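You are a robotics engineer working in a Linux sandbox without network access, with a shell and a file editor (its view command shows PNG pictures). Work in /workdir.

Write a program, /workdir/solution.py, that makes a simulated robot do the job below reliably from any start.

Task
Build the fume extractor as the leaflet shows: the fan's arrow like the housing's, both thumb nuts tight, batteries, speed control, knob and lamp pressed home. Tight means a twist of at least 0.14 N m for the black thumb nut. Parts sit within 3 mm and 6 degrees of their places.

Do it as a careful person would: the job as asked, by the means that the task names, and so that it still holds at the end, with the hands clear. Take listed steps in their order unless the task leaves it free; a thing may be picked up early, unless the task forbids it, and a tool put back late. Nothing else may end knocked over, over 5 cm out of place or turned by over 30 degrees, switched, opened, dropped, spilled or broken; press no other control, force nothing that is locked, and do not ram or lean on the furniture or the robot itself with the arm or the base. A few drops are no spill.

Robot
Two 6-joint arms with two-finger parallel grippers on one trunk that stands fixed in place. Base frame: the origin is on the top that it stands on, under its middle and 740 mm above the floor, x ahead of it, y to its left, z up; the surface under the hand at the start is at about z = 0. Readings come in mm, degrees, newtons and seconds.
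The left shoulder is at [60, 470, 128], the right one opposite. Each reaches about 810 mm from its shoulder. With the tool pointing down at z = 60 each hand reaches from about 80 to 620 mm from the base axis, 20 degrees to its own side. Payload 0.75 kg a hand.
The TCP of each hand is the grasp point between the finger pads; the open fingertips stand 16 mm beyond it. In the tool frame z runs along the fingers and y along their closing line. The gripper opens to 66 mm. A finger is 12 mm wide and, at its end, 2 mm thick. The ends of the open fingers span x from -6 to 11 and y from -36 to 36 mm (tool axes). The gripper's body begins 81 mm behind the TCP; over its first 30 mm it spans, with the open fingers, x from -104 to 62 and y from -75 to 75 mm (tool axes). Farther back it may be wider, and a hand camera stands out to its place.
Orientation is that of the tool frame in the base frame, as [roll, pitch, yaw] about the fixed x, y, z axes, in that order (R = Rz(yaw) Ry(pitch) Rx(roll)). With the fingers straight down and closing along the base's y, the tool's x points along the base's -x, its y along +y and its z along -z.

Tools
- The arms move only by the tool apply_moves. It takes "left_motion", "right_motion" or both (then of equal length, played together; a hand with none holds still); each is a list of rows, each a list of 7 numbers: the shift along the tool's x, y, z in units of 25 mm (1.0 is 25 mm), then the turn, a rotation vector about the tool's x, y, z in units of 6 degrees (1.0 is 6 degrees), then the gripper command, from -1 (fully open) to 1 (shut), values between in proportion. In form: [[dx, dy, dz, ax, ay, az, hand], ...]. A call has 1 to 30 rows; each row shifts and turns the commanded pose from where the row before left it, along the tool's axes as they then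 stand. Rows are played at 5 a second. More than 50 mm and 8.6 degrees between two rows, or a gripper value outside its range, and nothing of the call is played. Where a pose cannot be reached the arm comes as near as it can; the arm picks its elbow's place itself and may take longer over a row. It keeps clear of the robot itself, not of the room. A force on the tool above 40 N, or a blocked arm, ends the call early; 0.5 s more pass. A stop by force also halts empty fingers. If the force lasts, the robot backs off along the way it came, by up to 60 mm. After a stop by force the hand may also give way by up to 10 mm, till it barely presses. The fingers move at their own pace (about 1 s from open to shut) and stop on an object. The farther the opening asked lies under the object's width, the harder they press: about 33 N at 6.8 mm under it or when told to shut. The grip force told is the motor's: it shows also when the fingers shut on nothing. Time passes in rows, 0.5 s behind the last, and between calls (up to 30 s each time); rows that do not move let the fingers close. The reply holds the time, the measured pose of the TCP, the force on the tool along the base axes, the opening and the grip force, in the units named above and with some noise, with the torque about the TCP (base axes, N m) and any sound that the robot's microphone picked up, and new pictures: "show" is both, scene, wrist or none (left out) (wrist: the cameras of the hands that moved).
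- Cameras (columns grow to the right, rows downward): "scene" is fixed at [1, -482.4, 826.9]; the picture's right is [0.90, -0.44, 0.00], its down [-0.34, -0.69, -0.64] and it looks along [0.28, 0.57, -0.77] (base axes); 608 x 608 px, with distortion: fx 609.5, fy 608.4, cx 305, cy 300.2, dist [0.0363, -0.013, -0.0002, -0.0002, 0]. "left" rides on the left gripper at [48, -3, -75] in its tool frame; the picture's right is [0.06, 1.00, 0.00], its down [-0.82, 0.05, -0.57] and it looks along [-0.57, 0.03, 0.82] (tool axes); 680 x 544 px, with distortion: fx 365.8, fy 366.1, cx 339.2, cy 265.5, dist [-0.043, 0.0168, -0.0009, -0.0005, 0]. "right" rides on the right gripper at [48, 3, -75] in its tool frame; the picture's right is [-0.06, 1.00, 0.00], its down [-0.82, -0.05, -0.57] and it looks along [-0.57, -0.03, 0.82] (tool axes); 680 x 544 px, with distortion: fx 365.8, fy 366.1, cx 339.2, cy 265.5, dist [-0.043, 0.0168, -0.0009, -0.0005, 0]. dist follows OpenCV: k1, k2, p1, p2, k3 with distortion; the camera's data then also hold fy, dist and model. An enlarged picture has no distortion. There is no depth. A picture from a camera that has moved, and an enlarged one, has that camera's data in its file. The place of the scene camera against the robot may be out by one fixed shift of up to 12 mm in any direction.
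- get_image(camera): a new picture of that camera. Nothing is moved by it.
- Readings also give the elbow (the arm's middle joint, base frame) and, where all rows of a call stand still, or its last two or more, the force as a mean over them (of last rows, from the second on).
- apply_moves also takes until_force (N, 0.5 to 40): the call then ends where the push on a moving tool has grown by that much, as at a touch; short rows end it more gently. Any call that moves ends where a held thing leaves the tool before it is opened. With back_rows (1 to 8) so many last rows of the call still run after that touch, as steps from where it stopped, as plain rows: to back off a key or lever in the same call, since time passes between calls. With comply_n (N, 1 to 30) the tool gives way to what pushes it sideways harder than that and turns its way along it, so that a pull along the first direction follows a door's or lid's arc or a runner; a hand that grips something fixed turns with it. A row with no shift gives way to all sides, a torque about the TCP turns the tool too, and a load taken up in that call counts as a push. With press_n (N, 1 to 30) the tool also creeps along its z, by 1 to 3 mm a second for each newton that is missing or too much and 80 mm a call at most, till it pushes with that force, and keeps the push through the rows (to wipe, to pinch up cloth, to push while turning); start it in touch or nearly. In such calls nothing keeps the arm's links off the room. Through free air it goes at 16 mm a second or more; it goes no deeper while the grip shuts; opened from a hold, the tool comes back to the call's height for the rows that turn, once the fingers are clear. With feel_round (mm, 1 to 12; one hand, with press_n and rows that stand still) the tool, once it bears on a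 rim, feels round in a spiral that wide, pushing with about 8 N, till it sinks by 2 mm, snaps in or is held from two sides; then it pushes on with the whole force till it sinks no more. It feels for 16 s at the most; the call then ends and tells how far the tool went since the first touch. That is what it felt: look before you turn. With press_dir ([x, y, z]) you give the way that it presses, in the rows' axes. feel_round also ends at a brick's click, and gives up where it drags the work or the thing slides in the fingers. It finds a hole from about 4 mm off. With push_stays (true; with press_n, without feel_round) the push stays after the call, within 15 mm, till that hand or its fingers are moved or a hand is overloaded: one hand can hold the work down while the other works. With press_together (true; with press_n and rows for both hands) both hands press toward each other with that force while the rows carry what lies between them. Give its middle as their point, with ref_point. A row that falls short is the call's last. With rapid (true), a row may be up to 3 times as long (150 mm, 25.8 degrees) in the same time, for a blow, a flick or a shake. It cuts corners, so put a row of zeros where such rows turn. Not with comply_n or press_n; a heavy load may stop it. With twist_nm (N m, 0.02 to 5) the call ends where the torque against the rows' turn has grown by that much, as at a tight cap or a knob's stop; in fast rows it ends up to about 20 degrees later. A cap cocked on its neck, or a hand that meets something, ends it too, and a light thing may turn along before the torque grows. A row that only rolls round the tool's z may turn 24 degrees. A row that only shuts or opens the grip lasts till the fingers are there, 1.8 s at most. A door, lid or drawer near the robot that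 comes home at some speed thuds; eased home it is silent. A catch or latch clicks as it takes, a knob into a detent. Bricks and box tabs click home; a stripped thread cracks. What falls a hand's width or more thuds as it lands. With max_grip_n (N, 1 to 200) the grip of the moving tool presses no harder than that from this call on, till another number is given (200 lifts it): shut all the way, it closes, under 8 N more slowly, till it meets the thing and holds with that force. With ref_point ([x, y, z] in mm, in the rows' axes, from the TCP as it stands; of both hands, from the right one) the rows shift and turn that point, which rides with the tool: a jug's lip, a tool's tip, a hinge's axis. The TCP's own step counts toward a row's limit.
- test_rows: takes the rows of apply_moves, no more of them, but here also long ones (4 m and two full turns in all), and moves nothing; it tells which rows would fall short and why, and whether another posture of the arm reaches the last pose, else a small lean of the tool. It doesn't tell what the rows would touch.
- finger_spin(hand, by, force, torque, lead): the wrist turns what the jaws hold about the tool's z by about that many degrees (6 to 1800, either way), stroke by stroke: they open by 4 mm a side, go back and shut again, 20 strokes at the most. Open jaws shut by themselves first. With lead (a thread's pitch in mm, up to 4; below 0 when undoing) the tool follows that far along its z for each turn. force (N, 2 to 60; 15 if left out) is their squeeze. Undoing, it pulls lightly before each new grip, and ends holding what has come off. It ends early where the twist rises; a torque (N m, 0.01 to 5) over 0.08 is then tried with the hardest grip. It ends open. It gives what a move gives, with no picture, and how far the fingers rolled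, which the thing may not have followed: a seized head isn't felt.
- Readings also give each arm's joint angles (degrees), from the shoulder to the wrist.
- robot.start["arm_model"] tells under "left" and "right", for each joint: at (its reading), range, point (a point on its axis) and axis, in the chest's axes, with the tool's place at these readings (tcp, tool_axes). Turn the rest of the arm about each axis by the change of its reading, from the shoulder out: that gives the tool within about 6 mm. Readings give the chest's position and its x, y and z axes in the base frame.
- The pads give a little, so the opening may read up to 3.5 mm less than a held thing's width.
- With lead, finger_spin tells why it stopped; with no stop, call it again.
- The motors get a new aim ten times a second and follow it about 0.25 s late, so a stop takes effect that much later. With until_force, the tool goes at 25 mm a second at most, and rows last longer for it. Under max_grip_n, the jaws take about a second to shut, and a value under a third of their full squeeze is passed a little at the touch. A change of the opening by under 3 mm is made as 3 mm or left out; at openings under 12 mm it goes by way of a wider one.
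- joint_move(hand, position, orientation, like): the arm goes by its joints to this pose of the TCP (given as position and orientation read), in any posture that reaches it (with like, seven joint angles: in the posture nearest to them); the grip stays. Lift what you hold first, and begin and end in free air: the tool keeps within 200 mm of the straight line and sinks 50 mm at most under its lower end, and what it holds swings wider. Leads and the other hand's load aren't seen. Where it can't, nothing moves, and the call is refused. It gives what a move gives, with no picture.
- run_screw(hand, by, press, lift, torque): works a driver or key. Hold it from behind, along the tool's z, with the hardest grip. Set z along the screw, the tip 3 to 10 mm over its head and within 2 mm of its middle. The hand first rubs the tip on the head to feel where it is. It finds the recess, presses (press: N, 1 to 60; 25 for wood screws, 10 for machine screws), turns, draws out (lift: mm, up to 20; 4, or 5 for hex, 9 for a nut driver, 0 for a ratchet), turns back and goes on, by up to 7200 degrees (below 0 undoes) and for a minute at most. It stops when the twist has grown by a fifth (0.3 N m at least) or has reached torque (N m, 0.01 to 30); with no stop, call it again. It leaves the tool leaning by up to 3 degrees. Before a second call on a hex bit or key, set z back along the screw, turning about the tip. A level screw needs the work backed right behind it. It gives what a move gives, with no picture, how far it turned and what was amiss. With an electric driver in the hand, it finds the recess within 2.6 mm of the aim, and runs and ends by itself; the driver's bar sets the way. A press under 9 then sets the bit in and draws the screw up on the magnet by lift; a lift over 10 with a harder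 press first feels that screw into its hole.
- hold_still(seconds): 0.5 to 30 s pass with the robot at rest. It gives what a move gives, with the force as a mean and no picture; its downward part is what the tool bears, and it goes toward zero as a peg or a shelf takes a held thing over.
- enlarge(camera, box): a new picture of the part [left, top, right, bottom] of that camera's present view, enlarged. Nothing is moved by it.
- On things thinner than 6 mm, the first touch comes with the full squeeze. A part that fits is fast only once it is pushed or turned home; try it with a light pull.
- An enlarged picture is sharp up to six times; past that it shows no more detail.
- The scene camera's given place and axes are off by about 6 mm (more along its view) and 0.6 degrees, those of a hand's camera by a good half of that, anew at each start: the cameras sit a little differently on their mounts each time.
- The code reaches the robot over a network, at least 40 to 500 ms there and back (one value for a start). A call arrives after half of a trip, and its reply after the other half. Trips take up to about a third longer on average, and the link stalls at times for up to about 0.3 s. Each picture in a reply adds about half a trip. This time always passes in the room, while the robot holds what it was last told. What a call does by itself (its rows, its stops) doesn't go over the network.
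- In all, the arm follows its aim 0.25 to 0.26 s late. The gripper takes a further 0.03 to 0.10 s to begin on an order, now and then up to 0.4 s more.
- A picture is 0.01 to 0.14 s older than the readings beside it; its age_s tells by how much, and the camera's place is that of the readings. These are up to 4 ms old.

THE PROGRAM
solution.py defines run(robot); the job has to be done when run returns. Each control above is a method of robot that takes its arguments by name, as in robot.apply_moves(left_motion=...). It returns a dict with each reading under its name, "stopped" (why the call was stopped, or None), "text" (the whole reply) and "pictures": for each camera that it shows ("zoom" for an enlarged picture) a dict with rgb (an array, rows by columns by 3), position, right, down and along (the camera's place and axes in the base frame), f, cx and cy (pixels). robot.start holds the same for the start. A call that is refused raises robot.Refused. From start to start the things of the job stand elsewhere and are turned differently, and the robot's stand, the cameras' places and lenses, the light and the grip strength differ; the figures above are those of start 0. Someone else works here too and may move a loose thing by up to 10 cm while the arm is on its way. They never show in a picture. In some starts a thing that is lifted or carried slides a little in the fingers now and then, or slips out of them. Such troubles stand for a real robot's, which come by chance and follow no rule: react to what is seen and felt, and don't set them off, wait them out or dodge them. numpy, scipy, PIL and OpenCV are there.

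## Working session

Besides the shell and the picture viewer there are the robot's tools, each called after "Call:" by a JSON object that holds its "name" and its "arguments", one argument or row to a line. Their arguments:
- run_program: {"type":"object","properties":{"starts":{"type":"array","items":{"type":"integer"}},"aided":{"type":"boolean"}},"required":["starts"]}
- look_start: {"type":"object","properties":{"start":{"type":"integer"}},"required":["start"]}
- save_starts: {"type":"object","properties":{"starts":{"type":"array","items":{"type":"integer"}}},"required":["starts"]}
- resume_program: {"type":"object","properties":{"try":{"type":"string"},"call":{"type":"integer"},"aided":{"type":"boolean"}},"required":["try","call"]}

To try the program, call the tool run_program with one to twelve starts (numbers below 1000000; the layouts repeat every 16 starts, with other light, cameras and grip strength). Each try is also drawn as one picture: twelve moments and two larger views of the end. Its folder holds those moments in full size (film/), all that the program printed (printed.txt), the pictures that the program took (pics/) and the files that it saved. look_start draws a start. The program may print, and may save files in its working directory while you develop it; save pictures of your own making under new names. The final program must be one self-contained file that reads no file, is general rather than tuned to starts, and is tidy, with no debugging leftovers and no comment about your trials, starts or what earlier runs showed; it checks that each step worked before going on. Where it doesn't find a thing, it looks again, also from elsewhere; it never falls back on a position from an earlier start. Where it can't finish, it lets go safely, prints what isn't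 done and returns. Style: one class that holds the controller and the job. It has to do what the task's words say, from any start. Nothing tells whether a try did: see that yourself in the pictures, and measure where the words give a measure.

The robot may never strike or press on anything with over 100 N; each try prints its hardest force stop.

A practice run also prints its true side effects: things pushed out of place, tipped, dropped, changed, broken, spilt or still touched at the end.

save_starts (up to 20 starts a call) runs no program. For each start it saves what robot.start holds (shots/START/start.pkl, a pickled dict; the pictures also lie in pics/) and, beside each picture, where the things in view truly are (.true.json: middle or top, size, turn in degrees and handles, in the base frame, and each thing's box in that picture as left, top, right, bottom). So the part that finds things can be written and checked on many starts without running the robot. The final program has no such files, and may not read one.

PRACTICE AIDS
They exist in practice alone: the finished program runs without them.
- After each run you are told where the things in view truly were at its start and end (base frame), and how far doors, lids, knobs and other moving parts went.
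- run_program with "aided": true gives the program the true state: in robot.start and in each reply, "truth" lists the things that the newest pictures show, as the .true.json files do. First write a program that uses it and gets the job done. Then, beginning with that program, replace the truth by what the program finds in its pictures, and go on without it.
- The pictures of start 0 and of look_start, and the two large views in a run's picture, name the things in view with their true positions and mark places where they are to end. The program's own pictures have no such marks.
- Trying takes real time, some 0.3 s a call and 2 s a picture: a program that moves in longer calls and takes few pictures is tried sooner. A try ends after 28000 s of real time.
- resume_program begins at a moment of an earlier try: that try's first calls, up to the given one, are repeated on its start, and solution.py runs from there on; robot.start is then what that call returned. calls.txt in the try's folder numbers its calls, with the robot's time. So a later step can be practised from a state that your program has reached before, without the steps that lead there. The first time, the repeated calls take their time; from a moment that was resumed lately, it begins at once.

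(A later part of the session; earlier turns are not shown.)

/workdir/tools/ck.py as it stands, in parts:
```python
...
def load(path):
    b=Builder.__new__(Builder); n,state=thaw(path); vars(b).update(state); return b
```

View /tmp/a.png

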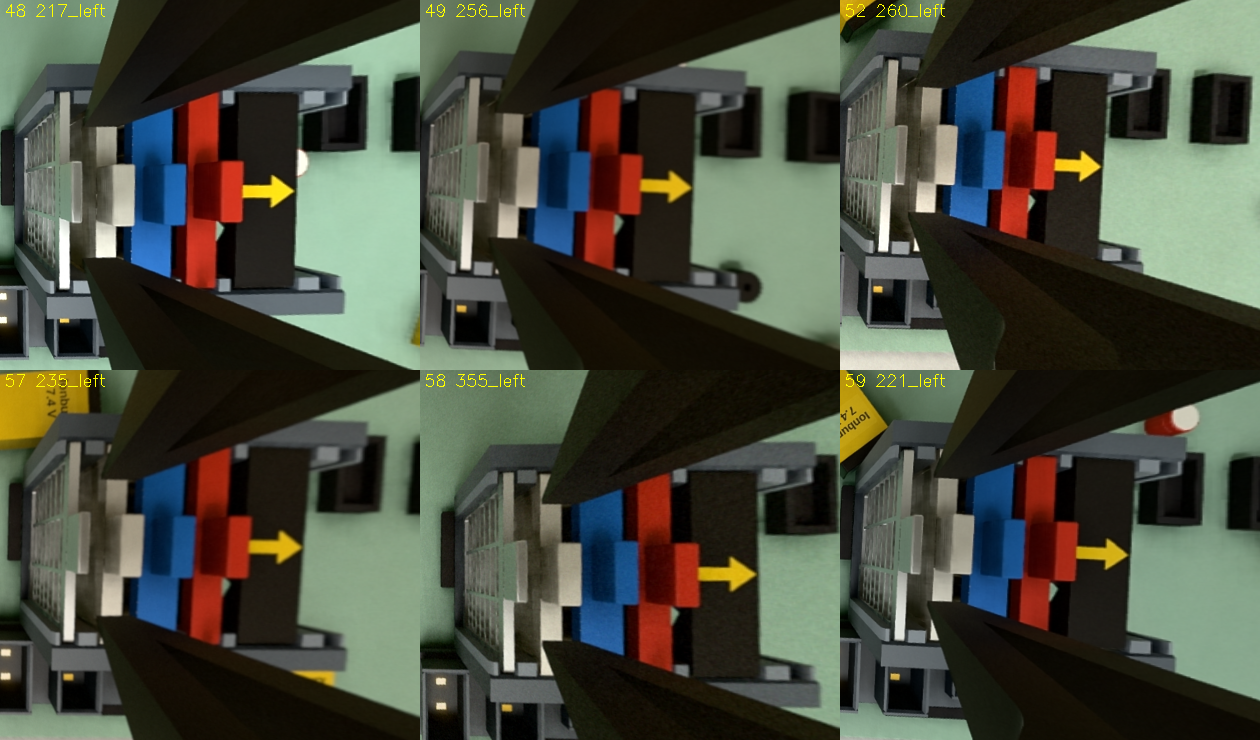

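Call:
{"name": "run_program", "arguments": {
  "starts": [66,67,69,70,71,76]
}}

```text
start 66: the program ran to its end; ended at 1886 s after 812 calls; force stops 5, the hardest at 47 N; side effects: none; picture: runs/023_start66/film.png
truly, at the start (base frame, mm): intake grille middle [278.0, 377.0, 59.0], turned -90.0 degrees; fleece filter middle [278.0, 332.0, 59.0], turned -90.0 degrees; pleated filter middle [278.0, 284.0, 59.0], turned -90.0 degrees; carbon filter middle [278.0, 232.0, 59.0], turned -90.0 degrees; extractor fan middle [165.0, 135.0, 40.0], turned 156.0 degrees; intake grille middle [393.0, 377.0, 59.0], turned -90.0 degrees; extractor lid middle [403.0, 257.0, 30.0], turned -90.0 degrees; black thumb nut middle [421.0, -295.0, 14.0], turned -18.0 degrees; slide-in battery middle [439.0, 62.0, 18.0], turned 129.0 degrees; black thumb nut middle [269.0, -186.0, 14.0], turned -105.0 degrees; slide-in battery middle [367.0, -247.0, 18.0], turned -154.0 degrees; speed control middle [431.0, -231.0, 21.0], turned -88.0 degrees; speed knob middle [490.0, -116.0, 10.0], turned 99.0 degrees; pilot lamp middle [208.0, -118.0, 16.0], turned -163.0 degrees; extractor housing middle [306.0, 22.0, 67.0], turned -90.0 degrees; extractor work board middle [338.0, 32.0, 13.0], turned -90.0 degrees
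truly, at the end (base frame, mm): intake grille middle [335.0, 77.0, 61.0], turned -90.0 degrees; fleece filter middle [334.0, 60.0, 61.0], turned -90.0 degrees; extractor lid middle [334.0, 23.0, 117.0], turned -90.0 degrees; black thumb nut middle [378.0, 22.0, 120.0], turned 9.0 degrees; slide-in battery middle [429.0, 66.0, 43.0], turned -55.0 degrees; black thumb nut middle [289.0, 23.0, 121.0], turned -94.0 degrees; slide-in battery middle [367.0, -247.0, 18.0], turned -153.0 degrees; speed control middle [431.0, -231.0, 21.0], turned -88.0 degrees; blue work t-shirt middle [351.0, -477.0, 43.0], its own corners (two of the hem, then the upper outer ends) [[342.0, -383.0, 3.0], [370.0, -488.0, 2.0], [221.0, -397.0, 12.0], [410.0, -408.0, 1.0]], the middle of its top edge [318.0, -587.0, 5.0], 12% lying open
battery: the battery slipped out of the fingers
grille: the fingers do not get to the grille
grille: the fingers missed the grille
grille: the grille is not where it was
thumb nut: the thumb nut is not in its seat
thumb nut: the thumb nut did not slide as meant
thumb nut: the thumb nut lies where it can't be grasped
thumb nut: the thumb nut is not in its seat
thumb nut: the thumb nut is not in its seat
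thumb nut: the thumb nut is not where it was
thumb nut: the thumb nut is not in its seat
thumb nut: the thumb nut is not in its seat
Stopped: the thumb nut could not be fitted. Not done: thumb nut, battery, battery, speed control, lamp, knob

start 67: the program ran to its end; ended at 2055 s after 865 calls; force stops 0; side effects: none; picture: runs/023_start67/film.png
truly, at the start (base frame, mm): intake grille middle [278.0, 377.0, 59.0], turned -90.0 degrees; fleece filter middle [278.0, 332.0, 59.0], turned -90.0 degrees; pleated filter middle [278.0, 284.0, 59.0], turned -90.0 degrees; carbon filter middle [278.0, 232.0, 59.0], turned -90.0 degrees; extractor fan middle [147.0, 65.0, 40.0], turned -52.0 degrees; intake grille middle [393.0, 377.0, 59.0], turned -90.0 degrees; extractor lid middle [403.0, 257.0, 30.0], turned -90.0 degrees; black thumb nut middle [246.0, -164.0, 14.0], turned 91.0 degrees; slide-in battery middle [470.0, -9.0, 18.0], turned -11.0 degrees; black thumb nut middle [379.0, -238.0, 14.0], turned 142.0 degrees; slide-in battery middle [342.0, -333.0, 18.0], turned 165.0 degrees; speed control middle [138.0, -134.0, 13.0], turned -61.0 degrees; speed knob middle [457.0, -139.0, 16.0], turned -133.0 degrees; pilot lamp middle [225.0, -218.0, 16.0], turned -165.0 degrees; extractor housing middle [306.0, 22.0, 67.0], turned -90.0 degrees; extractor work board middle [338.0, 32.0, 13.0], turned -90.0 degrees
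truly, at the end (base frame, mm): intake grille middle [334.0, -34.0, 61.0], turned -90.0 degrees; extractor lid middle [333.0, 23.0, 116.0], turned -90.0 degrees; black thumb nut middle [289.0, 22.0, 120.0], turned 54.0 degrees; slide-in battery middle [256.0, 94.0, 53.0], turned 90.0 degrees; black thumb nut middle [378.0, 22.0, 120.0], turned 125.0 degrees; slide-in battery middle [256.0, 52.0, 53.0], turned -90.0 degrees; speed control middle [256.0, 0.0, 39.0], turned 90.0 degrees; speed knob middle [256.0, 0.0, 56.0], turned -147.0 degrees; pilot lamp middle [256.0, -48.0, 46.0], turned 142.0 degrees; blue work t-shirt middle [351.0, -477.0, 44.0], its own corners (two of the hem, then the upper outer ends) [[343.0, -383.0, 3.0], [370.0, -488.0, 2.0], [222.0, -396.0, 12.0], [410.0, -408.0, 1.0]], the middle of its top edge [319.0, -587.0, 5.0], 12% lying open
battery: the battery does not go home
knob: the knob is not where it was
The fume extractor is built.

start 69: the program ran to its end; ended at 1809 s after 789 calls; force stops 0; side effects: none; picture: runs/023_start69/film.png
truly, at the start (base frame, mm): intake grille middle [278.0, 377.0, 59.0], turned -90.0 degrees; fleece filter middle [278.0, 332.0, 59.0], turned -90.0 degrees; pleated filter middle [278.0, 284.0, 59.0], turned -90.0 degrees; carbon filter middle [278.0, 232.0, 59.0], turned -90.0 degrees; extractor fan middle [153.0, 159.0, 40.0], turned 134.0 degrees; intake grille middle [393.0, 377.0, 59.0], turned -90.0 degrees; extractor lid middle [403.0, 257.0, 30.0], turned -90.0 degrees; black thumb nut middle [203.0, -262.0, 14.0], turned 129.0 degrees; slide-in battery middle [425.0, -45.0, 18.0], turned -118.0 degrees; black thumb nut middle [280.0, -112.0, 14.0],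 turned 32.0 degrees; slide-in battery middle [189.0, -196.0, 17.0], turned -180.0 degrees; speed control middle [281.0, -316.0, 21.0], turned 43.0 degrees; speed knob middle [411.0, 88.0, 16.0], turned 29.0 degrees; pilot lamp middle [199.0, -122.0, 16.0], turned -147.0 degrees; blue work t-shirt middle [351.0, -477.0, 44.0], its own corners (two of the hem, then the upper outer ends) [[342.0, -383.0, 3.0], [370.0, -488.0, 2.0], [221.0, -396.0, 12.0], [410.0, -408.0, 1.0]], the middle of its top edge [318.0, -587.0, 5.0], 12% lying open; extractor housing middle [306.0, 22.0, 67.0], turned -90.0 degrees
truly, at the end (base frame, mm): intake grille middle [332.0, -32.0, 61.0], turned -90.0 degrees; extractor fan middle [333.0, -6.0, 54.0], turned -90.0 degrees; extractor lid middle [332.0, 21.0, 116.0], turned -90.0 degrees; black thumb nut middle [288.0, 22.0, 120.0], turned 113.0 degrees; slide-in battery middle [254.0, 94.0, 53.0], turned 90.0 degrees; black thumb nut middle [377.0, 22.0, 120.0], turned -21.0 degrees; slide-in battery middle [255.0, 52.0, 53.0], turned 90.0 degrees; speed control middle [255.0, 0.0, 39.0], turned 90.0 degrees; speed knob middle [255.0, 0.0, 56.0], turned -151.0 degrees; pilot lamp middle [255.0, -48.0, 46.0], turned 173.0 degrees; blue work t-shirt middle [351.0, -477.0, 44.0], its own corners (two of the hem, then the upper outer ends) [[342.0, -383.0, 3.0], [370.0, -488.0, 2.0], [221.0, -396.0, 12.0], [410.0, -408.0, 1.0]], the middle of its top edge [318.0, -587.0, 5.0], 12% lying open
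The fume extractor is built.

start 70: the program ran to its end; ended at 1684 s after 805 calls; force stops 0; side effects: none; picture: runs/023_start70/film.png
truly, at the start (base frame, mm): intake grille middle [278.0, 377.0, 59.0], turned -90.0 degrees; fleece filter middle [278.0, 332.0, 59.0], turned -90.0 degrees; pleated filter middle [278.0, 284.0, 59.0], turned -90.0 degrees; carbon filter middle [278.0, 232.0, 59.0], turned -90.0 degrees; extractor fan middle [169.0, 198.0, 40.0], turned 2.0 degrees; intake grille middle [393.0, 377.0, 59.0], turned -90.0 degrees; extractor lid middle [403.0, 257.0, 30.0], turned -90.0 degrees; black thumb nut middle [292.0, -188.0, 14.0], turned 115.0 degrees; slide-in battery middle [428.0, 121.0, 18.0], turned -12.0 degrees; black thumb nut middle [362.0, -282.0, 14.0], turned 46.0 degrees; slide-in battery middle [145.0, -76.0, 10.0], turned -100.0 degrees; speed control middle [180.0, -222.0, 17.0], turned -44.0 degrees; speed knob middle [460.0, -174.0, 16.0], turned -98.0 degrees; pilot lamp middle [155.0, -136.0, 8.0], turned 150.0 degrees; extractor housing middle [306.0, 22.0, 67.0], turned -90.0 degrees; extractor work board middle [338.0, 32.0, 13.0], turned -90.0 degrees
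truly, at the end (base frame, mm): extractor lid middle [333.0, 23.0, 116.0], turned -90.0 degrees; black thumb nut middle [377.0, 23.0, 120.0], turned 121.0 degrees; slide-in battery middle [255.0, 95.0, 53.0], turned 90.0 degrees; black thumb nut middle [288.0, 23.0, 120.0], turned 45.0 degrees; slide-in battery middle [255.0, 54.0, 53.0], turned 90.0 degrees; speed control middle [254.0, 1.0, 39.0], turned 90.0 degrees; speed knob middle [254.0, 1.0, 56.0], turned 45.0 degrees; pilot lamp middle [254.0, -47.0, 46.0], turned 158.0 degrees; blue work t-shirt middle [351.0, -477.0, 44.0], its own corners (two of the hem, then the upper outer ends) [[342.0, -383.0, 3.0], [370.0, -488.0, 2.0], [221.0, -396.0, 12.0], [410.0, -408.0, 1.0]], the middle of its top edge [318.0, -587.0, 5.0], 12% lying open
The fume extractor is built.

start 71: the program ran to its end; ended at 916 s after 480 calls; force stops 0; side effects: none; picture: runs/023_start71/film.png
truly, at the start (base frame, mm): intake grille middle [278.0, 377.0, 59.0], turned -90.0 degrees; fleece filter middle [278.0, 332.0, 59.0], turned -90.0 degrees; pleated filter middle [278.0, 284.0, 59.0], turned -90.0 degrees; carbon filter middle [278.0, 232.0, 59.0], turned -90.0 degrees; extractor fan middle [147.0, 198.0, 13.0], turned 97.0 degrees; intake grille middle [393.0, 377.0, 59.0], turned -90.0 degrees; extractor lid middle [403.0, 257.0, 30.0], turned -90.0 degrees; black thumb nut middle [226.0, -285.0, 14.0], turned -66.0 degrees; slide-in battery middle [419.0, -21.0, 18.0], turned -110.0 degrees; black thumb nut middle [126.0, -161.0, 6.0], turned 33.0 degrees; slide-in battery middle [335.0, -313.0, 18.0], turned 105.0 degrees; speed control middle [282.0, -169.0, 21.0], turned 89.0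 degrees; speed knob middle [407.0, -101.0, 16.0], turned 118.0 degrees; pilot lamp middle [214.0, -230.0, 16.0], turned -132.0 degrees; extractor housing middle [306.0, 22.0, 67.0], turned -90.0 degrees; extractor work board middle [338.0, 32.0, 13.0], turned -90.0 degrees
truly, at the end (base frame, mm): intake grille middle [334.0, 77.0, 61.0], turned -90.0 degrees; fleece filter middle [333.0, 60.0, 61.0], turned -90.0 degrees; pleated filter middle [333.0, 41.0, 61.0], turned -90.0 degrees; carbon filter middle [333.0, 21.0, 61.0], turned -90.0 degrees; extractor fan middle [333.0, -6.0, 54.0], turned -90.0 degrees; intake grille middle [376.0, 428.0, 15.0], turned -91.0 degrees; extractor lid middle [403.0, 257.0, 30.0], turned -90.0 degrees; black thumb nut middle [226.0, -285.0, 14.0], turned -66.0 degrees; slide-in battery middle [413.0, 137.0, 43.0], turned 60.0 degrees; black thumb nut middle [126.0, -161.0, 6.0], turned 33.0 degrees; slide-in battery middle [335.0, -313.0, 18.0], turned 104.0 degrees; speed control middle [282.0, -169.0, 21.0], turned 89.0 degrees; speed knob middle [407.0, -101.0, 16.0], turned 118.0 degrees; pilot lamp middle [214.0, -230.0, 16.0], turned -132.0 degrees; blue work t-shirt middle [351.0, -477.0, 44.0], its own corners (two of the hem, then the upper outer ends) [[343.0, -383.0, 3.0], [370.0, -488.0, 2.0], [222.0, -396.0, 12.0], [410.0, -408.0, 1.0]], the middle of its top edge [319.0, -587.0, 5.0], 12% lying open
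fan: the fan does not go into its seat
fan: the fan slipped out of the fingers
grille: the fingers missed the grille
grille: the grille has shifted
grille: the grille lies where it can't be grasped
grille: the grille jams on the way into its seat
grille: the grille has shifted
grille: the fingers do not get to the grille
grille: the grille lies where it can't be grasped
grille: the grille lies where it can't be grasped
Stopped: the grille could not be fitted. Not done: grille, lid, thumb nut, thumb nut, battery, battery, speed control, lamp, knob

start 76: the program ran to its end; ended at 870 s after 384 calls; force stops 0; side effects: none; picture: runs/023_start76/film.png
truly, at the start (base frame, mm): intake grille middle [278.0, 377.0, 59.0], turned -90.0 degrees; fleece filter middle [278.0, 332.0, 59.0], turned -90.0 degrees; pleated filter middle [278.0, 284.0, 59.0], turned -90.0 degrees; carbon filter middle [278.0, 232.0, 59.0], turned -90.0 degrees; extractor fan middle [135.0, 7.0, 13.0], turned -122.0 degrees; intake grille middle [393.0, 377.0, 59.0], turned -90.0 degrees; extractor lid middle [403.0, 257.0, 30.0], turned -90.0 degrees; black thumb nut middle [205.0, -150.0, 14.0], turned 148.0 degrees; slide-in battery middle [439.0, 125.0, 18.0], turned 175.0 degrees; black thumb nut middle [253.0, -251.0, 14.0], turned -132.0 degrees; slide-in battery middle [402.0, -264.0, 18.0], turned 67.0 degrees; speed control middle [63.0, -136.0, 13.0], turned 56.0 degrees; speed knob middle [444.0, -186.0, 16.0], turned 102.0 degrees; pilot lamp middle [247.0, -137.0, 16.0], turned -115.0 degrees; extractor housing middle [306.0, 22.0, 67.0], turned -90.0 degrees; extractor work board middle [338.0, 32.0, 13.0], turned -90.0 degrees
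truly, at the end (base frame, mm): intake grille middle [282.0, 333.0, 28.0], turned 60.0 degrees; fleece filter middle [333.0, 60.0, 61.0], turned -90.0 degrees; pleated filter middle [333.0, 42.0, 61.0], turned -90.0 degrees; carbon filter middle [334.0, 21.0, 61.0], turned -90.0 degrees; extractor fan middle [333.0, -5.0, 54.0], turned -90.0 degrees; intake grille middle [333.0, 77.0, 61.0], turned -90.0 degrees; extractor lid middle [403.0, 257.0, 30.0], turned -90.0 degrees; black thumb nut middle [205.0, -150.0, 14.0], turned 148.0 degrees; slide-in battery middle [439.0, 125.0, 18.0], turned 176.0 degrees; black thumb nut middle [253.0, -251.0, 14.0], turned -132.0 degrees; slide-in battery middle [402.0, -264.0, 18.0], turned 66.0 degrees; speed control middle [63.0, -136.0, 13.0], turned 56.0 degrees; speed knob middle [444.0, -186.0, 16.0], turned 102.0 degrees; pilot lamp middle [247.0, -137.0, 16.0], turned -115.0 degrees; blue work t-shirt middle [351.0, -477.0, 44.0], its own corners (two of the hem, then the upper outer ends) [[343.0, -383.0, 3.0], [370.0, -488.0, 2.0], [222.0, -396.0, 12.0], [410.0, -408.0, 1.0]], the middle of its top edge [319.0, -587.0, 5.0], 12% lying open
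grille: the grille jams on the way into its seat
grille: the grille has shifted
grille: the grille lies where it can't be grasped
grille: the grille lies where it can't be grasped
grille: the grille lies where it can't be grasped
grille: the grille is not where it was
grille: the grille lies where it can't be grasped
grille: the grille lies where it can't be grasped
Stopped: the grille could not be fitted. Not done: grille, lid, thumb nut, thumb nut, battery, battery, speed control, lamp, knob
```

```bash
cd /workdir && awk '$2>190 && $2<440 {printf "%s:%s ", $1, $2}' runs/022_start58/calls.txt | tr ' ' '\n' | awk 'NR%8==1' | tr '\n' ' '; echo; ls runs/022_start58/pics | grep png | awk -F_ '$1>55 && $1<215' | tr '\n' ' '
```

```text
57:192.8 65:206.8 73:220.4 81:240.9 89:256.4 97:266.3 105:276.5 113:286.3 121:296.1 129:305.4 137:315.6 145:325.8 153:337.0 161:350.1 169:368.4 177:392.5 185:408.0 193:422.3 
056_left.png 060_left.png 062_left.png 067_left.png 069_left.png 072_left.png 074_left.png 077_left.png 080_left.png 083_left.png 088_left.png 095_left.png 098_left.png 100_left.png 103_left.png 105_left.png 112_left.png 114_left.png 120_left.png 129_left.png 139_left.png 149_left.png 158_left.png 168_left.png 178_left.png 183_left.png 193_left.png 201_left.png 203_left.png 205_left.png 210_left.png 212_left.png 
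```

```bash
cd /workdir
cat > tools/sheet.py <<'E'
# contact sheet of a run's wrist pictures: python3 tools/sheet.py RUN from to [cols] [width]
import sys,glob,cv2,numpy as np
run,a,b=sys.argv[1],int(sys.argv[2]),int(sys.argv[3]);cols=int(sys.argv[4]) if len(sys.argv)>4 else 5;w=int(sys.argv[5]) if len(sys.argv)>5 else 1400//cols
fs=[f for f in sorted(glob.glob(f'/workdir/runs/{run}/pics/*_[lr]*.png')) if a<=int(f.split('/')[-1].split('_')[0])<=b]
t=[cv2.putText(cv2.resize(cv2.imread(f),(w,w*4//5),interpolation=cv2.INTER_AREA),f.split('/')[-1][:5],(3,14),0,.5,(0,255,255),1) for f in fs]
t+=[0*t[0]]*(-len(t)%cols)
cv2.imwrite('/tmp/a.png',np.vstack([np.hstack(t[i:i+cols]) for i in range(0,len(t),cols)]));print(len(fs))
E
ls runs/023_start76/pics | grep png | awk -F_ '$1>225' | tr '\n' ' ' | sed 's/.png//g; s/_left/l/g; s/_right/r/g'; python3 tools/sheet.py 023_start76 236 335 6
```

```text
227l 229l 231l 238l 241l 257l 260l 262l 270l 272l 289l 291l 293l 305l 307l 317l 326l 331l 338l 348l 350l 352l 354l 356l 358l 361l 363l 365l 367l 369l 371l 373l 376l 378l 380l 382l 384l 386l 388l 392l 397l 399l 401l 403l 405l 407l 409l 412l 414l 416l 418l 420l 422l 424l 427l 15
```

View /tmp/a.png

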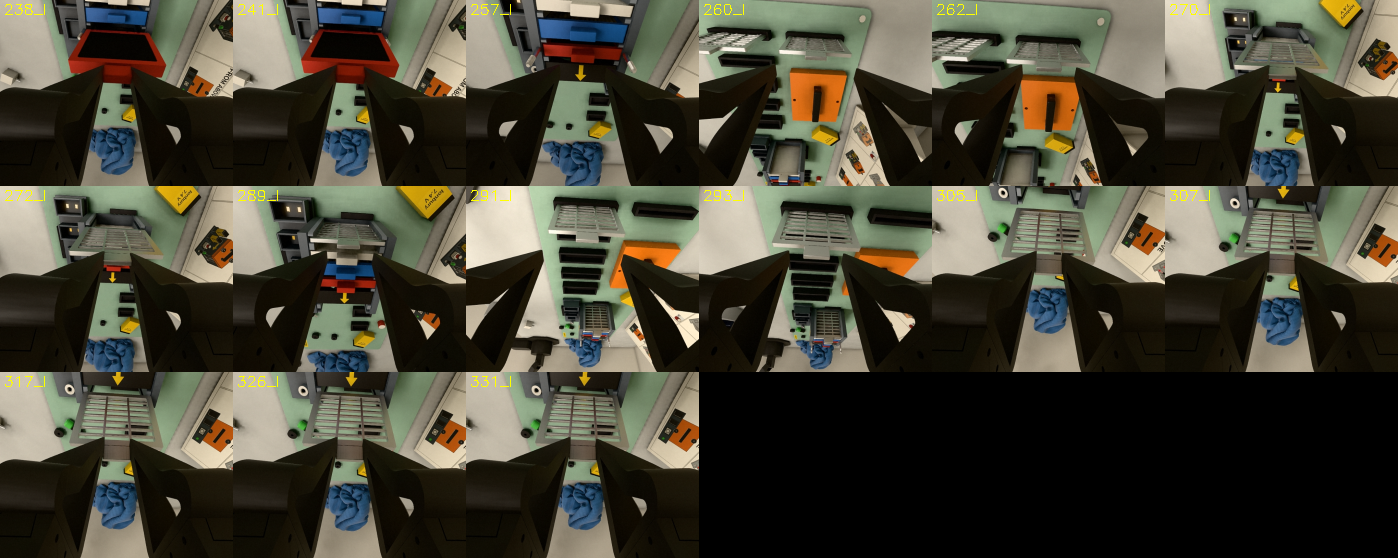

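```bash
cd /workdir && python3 - <<'E'
import cv2,numpy as np,json
d='runs/023_start76/pics/'
t=[]
for n in (305,307,317,326,331,338):
    im=cv2.imread(d+f'{n}_left.png')[0:300,120:560];c=json.load(open(d+f'{n}_left.json'));print(n,c['position'],c['along'],c['right'])
    t.append(cv2.putText(im.copy(),str(n),(3,14),0,.5,(0,255,255),1))
u=[cv2.putText(cv2.resize(cv2.imread(d+f'{n}_left.png'),(440,352),interpolation=cv2.INTER_AREA),str(n),(3,14),0,.5,(0,255,255),1) for n in (348,350,352)]
cv2.imwrite('/tmp/a.png',np.vstack([np.hstack(t[:3]),np.hstack(t[3:]),np.hstack(u)]))
E
sed -n '255,312p' runs/023_start76/calls.txt | awk '{printf "%s:%s%s ", $1,$2,($4=="joint_move"?"J":"")}'
```

```text
305 [334.0, 31.6, 273.9] [0.0206, -0.7896, -0.6134] [0.9983, 0.0501, -0.031]
307 [333.1, 29.9, 254.5] [0.019, -0.761, -0.6484] [0.9978, 0.0556, -0.0361]
317 [332.8, 33.8, 253.1] [0.0194, -0.7733, -0.6338] [0.9981, 0.052, -0.0329]
326 [332.1, 32.8, 253.8] [0.0192, -0.7642, -0.6446] [0.9984, 0.05, -0.0296]
331 [331.5, 33.5, 254.9] [0.0194, -0.7682, -0.6399] [0.9985, 0.0478, -0.0271]
338 [272.6, 444.0, 191.9] [0.0623, -0.7833, -0.6184] [0.997, 0.0767, 0.0033]
255:579.7 256:580.6 257:581.8 258:583.5 259:584.4 260:585.2 261:586.2J 262:587.0 263:588.5 264:590.2 265:594.8 266:596.5 267:597.3 268:599.9 269:600.8 270:603.2 271:604.1 272:605.0 273:605.9 274:606.8 275:607.7 276:610.0 277:611.9 278:613.0 279:613.9 280:616.1 281:617.0 282:617.9 283:618.8 284:619.7 285:621.5 286:622.6 287:623.5 288:625.6 289:626.5 290:628.4 291:629.5 292:630.4 293:632.4 294:633.3 295:634.6 296:636.3 297:640.5 298:642.2 299:643.1 300:645.9 301:646.8 302:647.6 303:649.9 304:651.2 305:652.5 306:654.1 307:657.0 308:657.9 309:663.9 310:664.8 311:667.6 312:668.5 
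```

View /tmp/a.png

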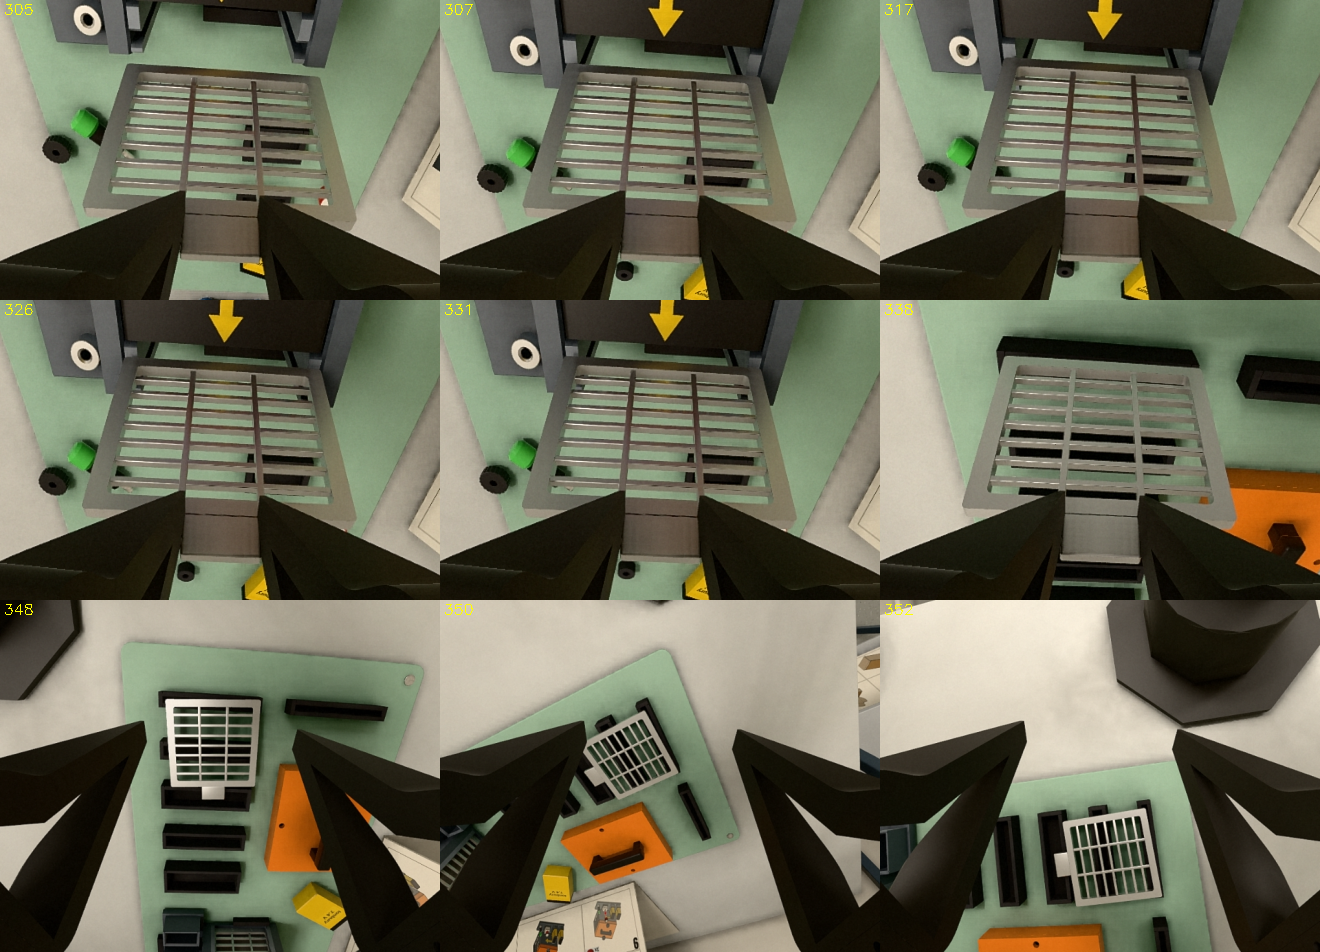

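```bash
cd /workdir && ls runs/023_start71/pics | grep png | awk -F_ '$1>50' | tr '\n' ' ' | sed 's/.png//g; s/_left/l/g; s/_right/r/g'; python3 tools/sheet.py 023_start71 335 480 6
```

```text
053l 055l 058l 060l 064l 066l 069l 071l 074l 078r 086r 090r 095l 097l 105l 112l 117l 125l 127l 130l 132l 134l 141l 143l 154l 163l 169l 174l 179l 190l 200l 211l 224l 231l 234l 238l 241l 245l 247l 256l 258l 261l 263l 265l 274l 276l 278l 280l 282l 289l 291l 308l 310l 312l 314l 321l 324l 340l 342l 344l 351l 353l 363l 365l 368l 374l 376l 389l 392l 394l 404l 406l 415l 418l 420l 430l 432l 434l 436l 439l 441l 443l 445l 447l 458l 461l 471l 480l 489l 495l 502l 504l 506l 520l 522l 525l 31
```

View /tmp/a.png

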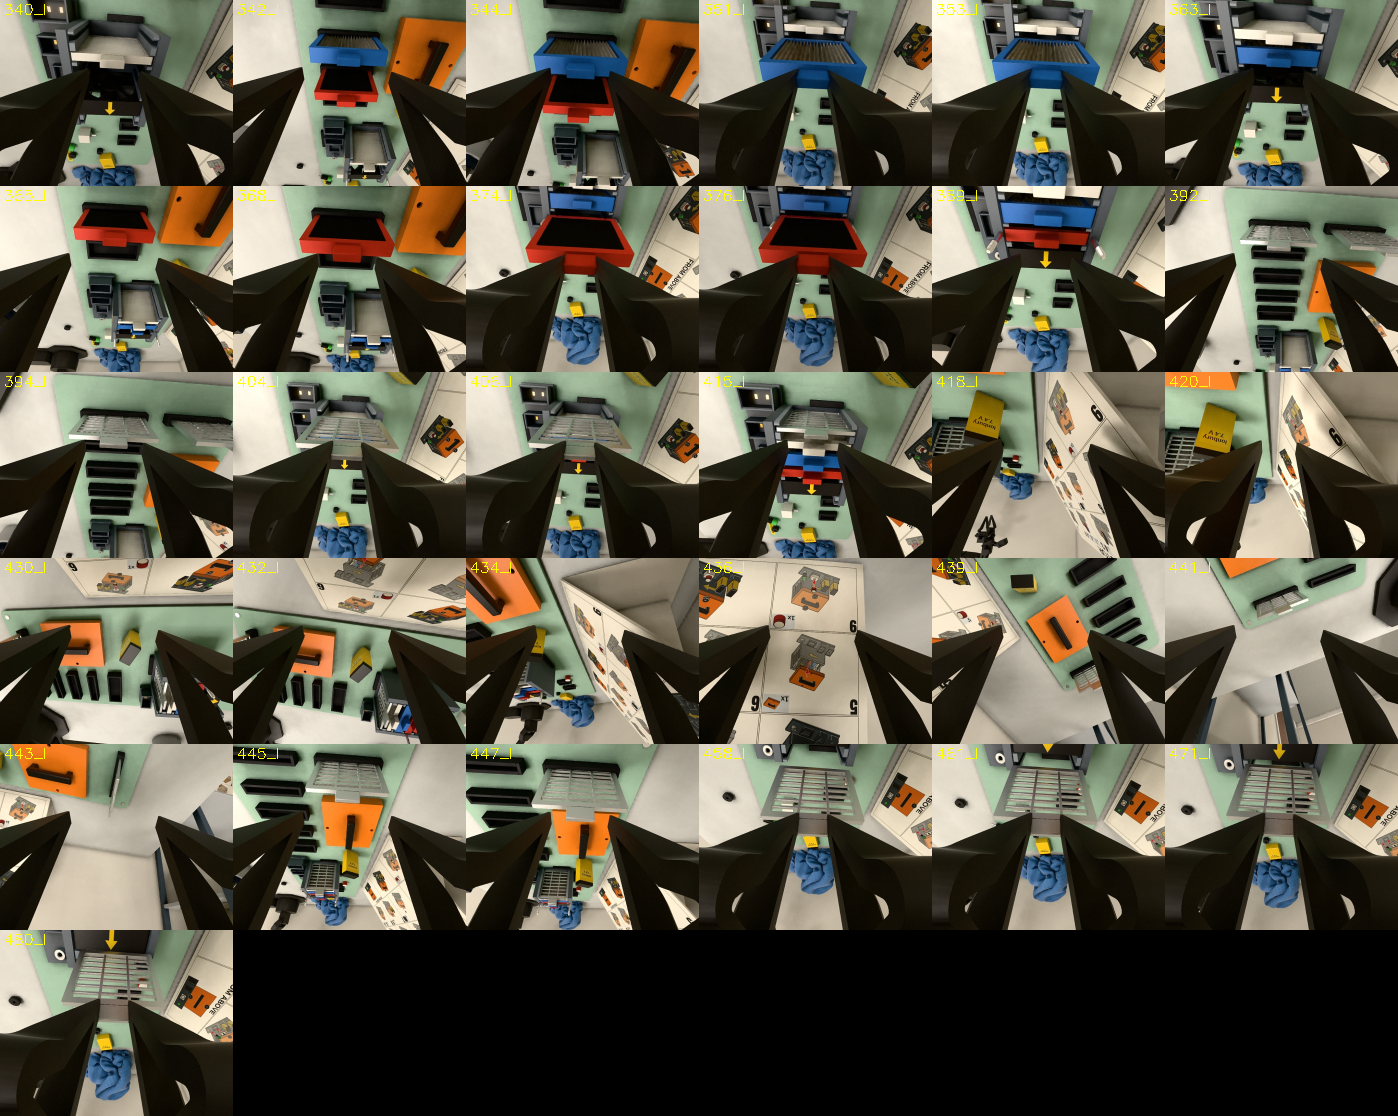

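```bash
cd /workdir && ls runs/023_start66/pics | grep png | awk -F_ '$1>30' | tr '\n' ' ' | sed 's/.png//g; s/_left/l/g; s/_right/r/g'; python3 tools/sheet.py 023_start66 255 420 7 200
```

```text
032r 037l 040l 043l 046l 048l 051l 054l 056l 060r 062r 065r 067r 070r 072r 075r 077r 081l 083l 086l 088l 090l 093l 095l 099l 107l 109l 113l 120l 123l 127l 129l 141l 143l 145l 148l 153l 163l 166l 168l 170l 173l 175l 177l 179l 189l 191l 208l 210l 212l 215l 220l 222l 239l 241l 243l 252l 254l 270l 273l 275l 282l 284l 296l 298l 300l 307l 309l 323l 326l 333l 336l 338l 340l 361l 363l 374l 377l 379l 381l 383l 388l 390l 392l 395l 397l 399l 401l 403l 405l 407l 409l 411l 414l 416l 426l 428l 437l 440l 443l 449l 451l 464l 468r 470r 481r 483r 492r 496r 500l 598l 600l 603r 605r 614r 621r 625r 627r 636r 638r 647r 651r 653r 655r 659l 661l 663l 666l 668l 671r 678r 680r 682r 685r 687r 689r 691r 693r 695r 697r 699r 701r 703r 705r 707r 709r 712r 714r 716r 718r 720r 722r 725r 727r 729r 731r 733r 735r 737r 739r 742r 744r 747l 749l 751l 753l 755l 757l 759l 761l 763l 765l 767l 769l 771l 773l 775l 779l 781l 783l 785l 787l 789l 792l 795r 797r 799r 801r 803r 806r 808r 811r 813r 816r 818r 820r 822r 824r 826r 828r 830r 832r 834r 836r 838r 840r 842r 844r 847r 849r 852l 854l 856l 858l 860l 862l 865l 867l 869l 37
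```

View /tmp/a.png

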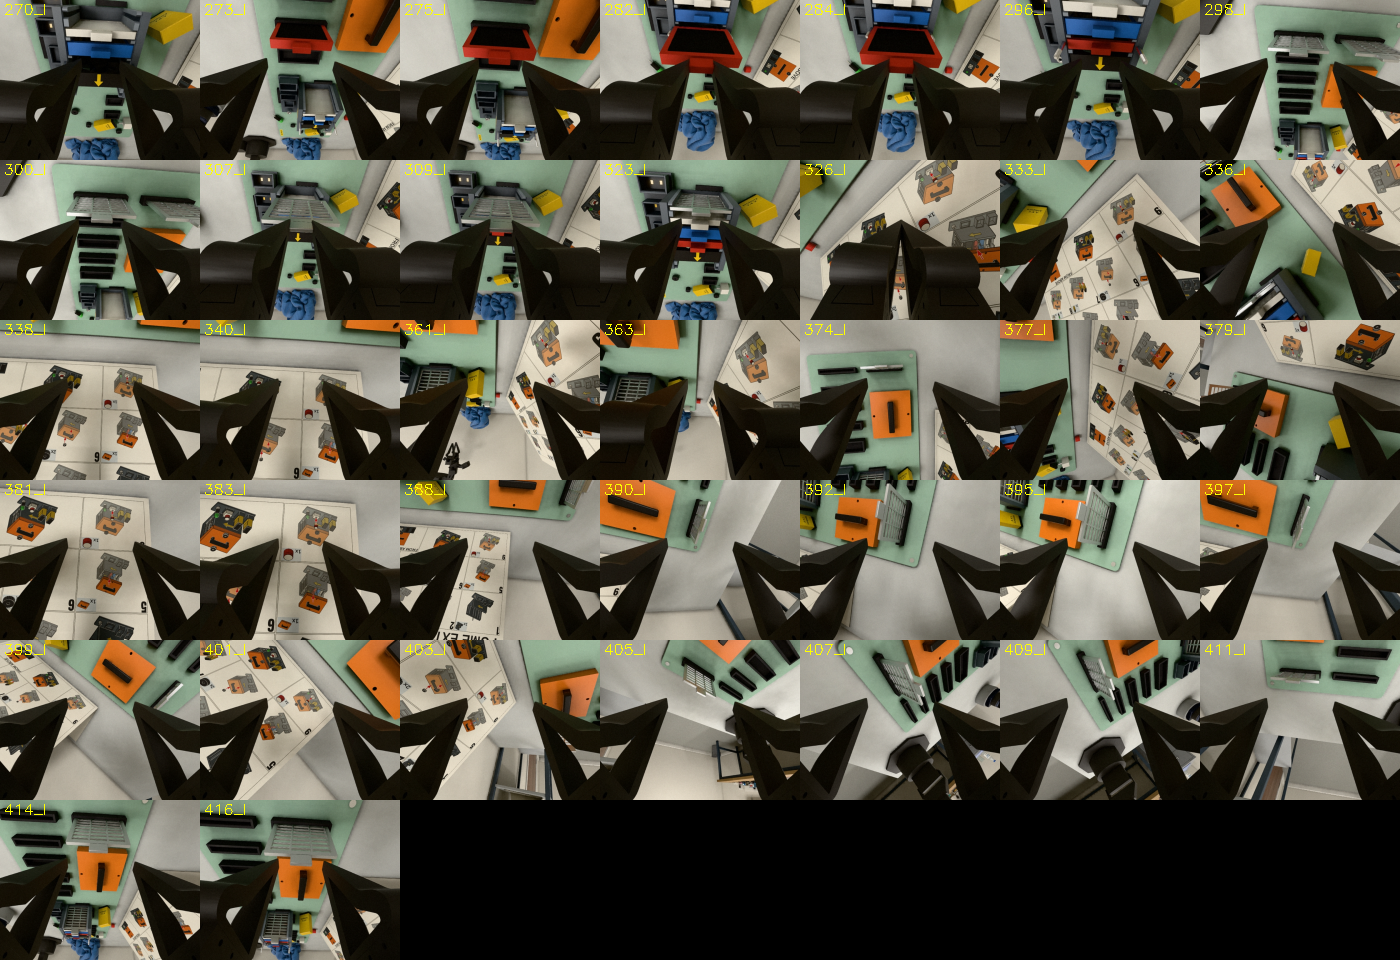

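```bash
cd /workdir && ls && wc -l src/*.py && ls runs | tail -30
```

```text
dev
keep
pics
runs
shots
solution.py
src
start0
tools
    80 src/10_maths.py
   129 src/20_solids.py
   215 src/30_models.py
   225 src/40_vision.py
   273 src/45_finding.py
   140 src/50_arm.py
    49 src/55_room.py
   240 src/60_motion.py
   154 src/70_looking.py
    91 src/75_inventory.py
   104 src/80_planning.py
   130 src/85_handling.py
   104 src/86_sliding.py
   154 src/87_fitting.py
   135 src/90_job.py
     4 src/99_end.py
  2227 total
018_start19
018_start21
018_start23
018_start24
018_start27
019_start23
020_start28
020_start29
020_start30
020_start31
020_start39
020_start40
021_start17
021_start18
021_start22
021_start23
021_start35
021_start37
022_start48
022_start49
022_start52
022_start57
022_start58
022_start59
023_start66
023_start67
023_start69
023_start70
023_start71
023_start76
```

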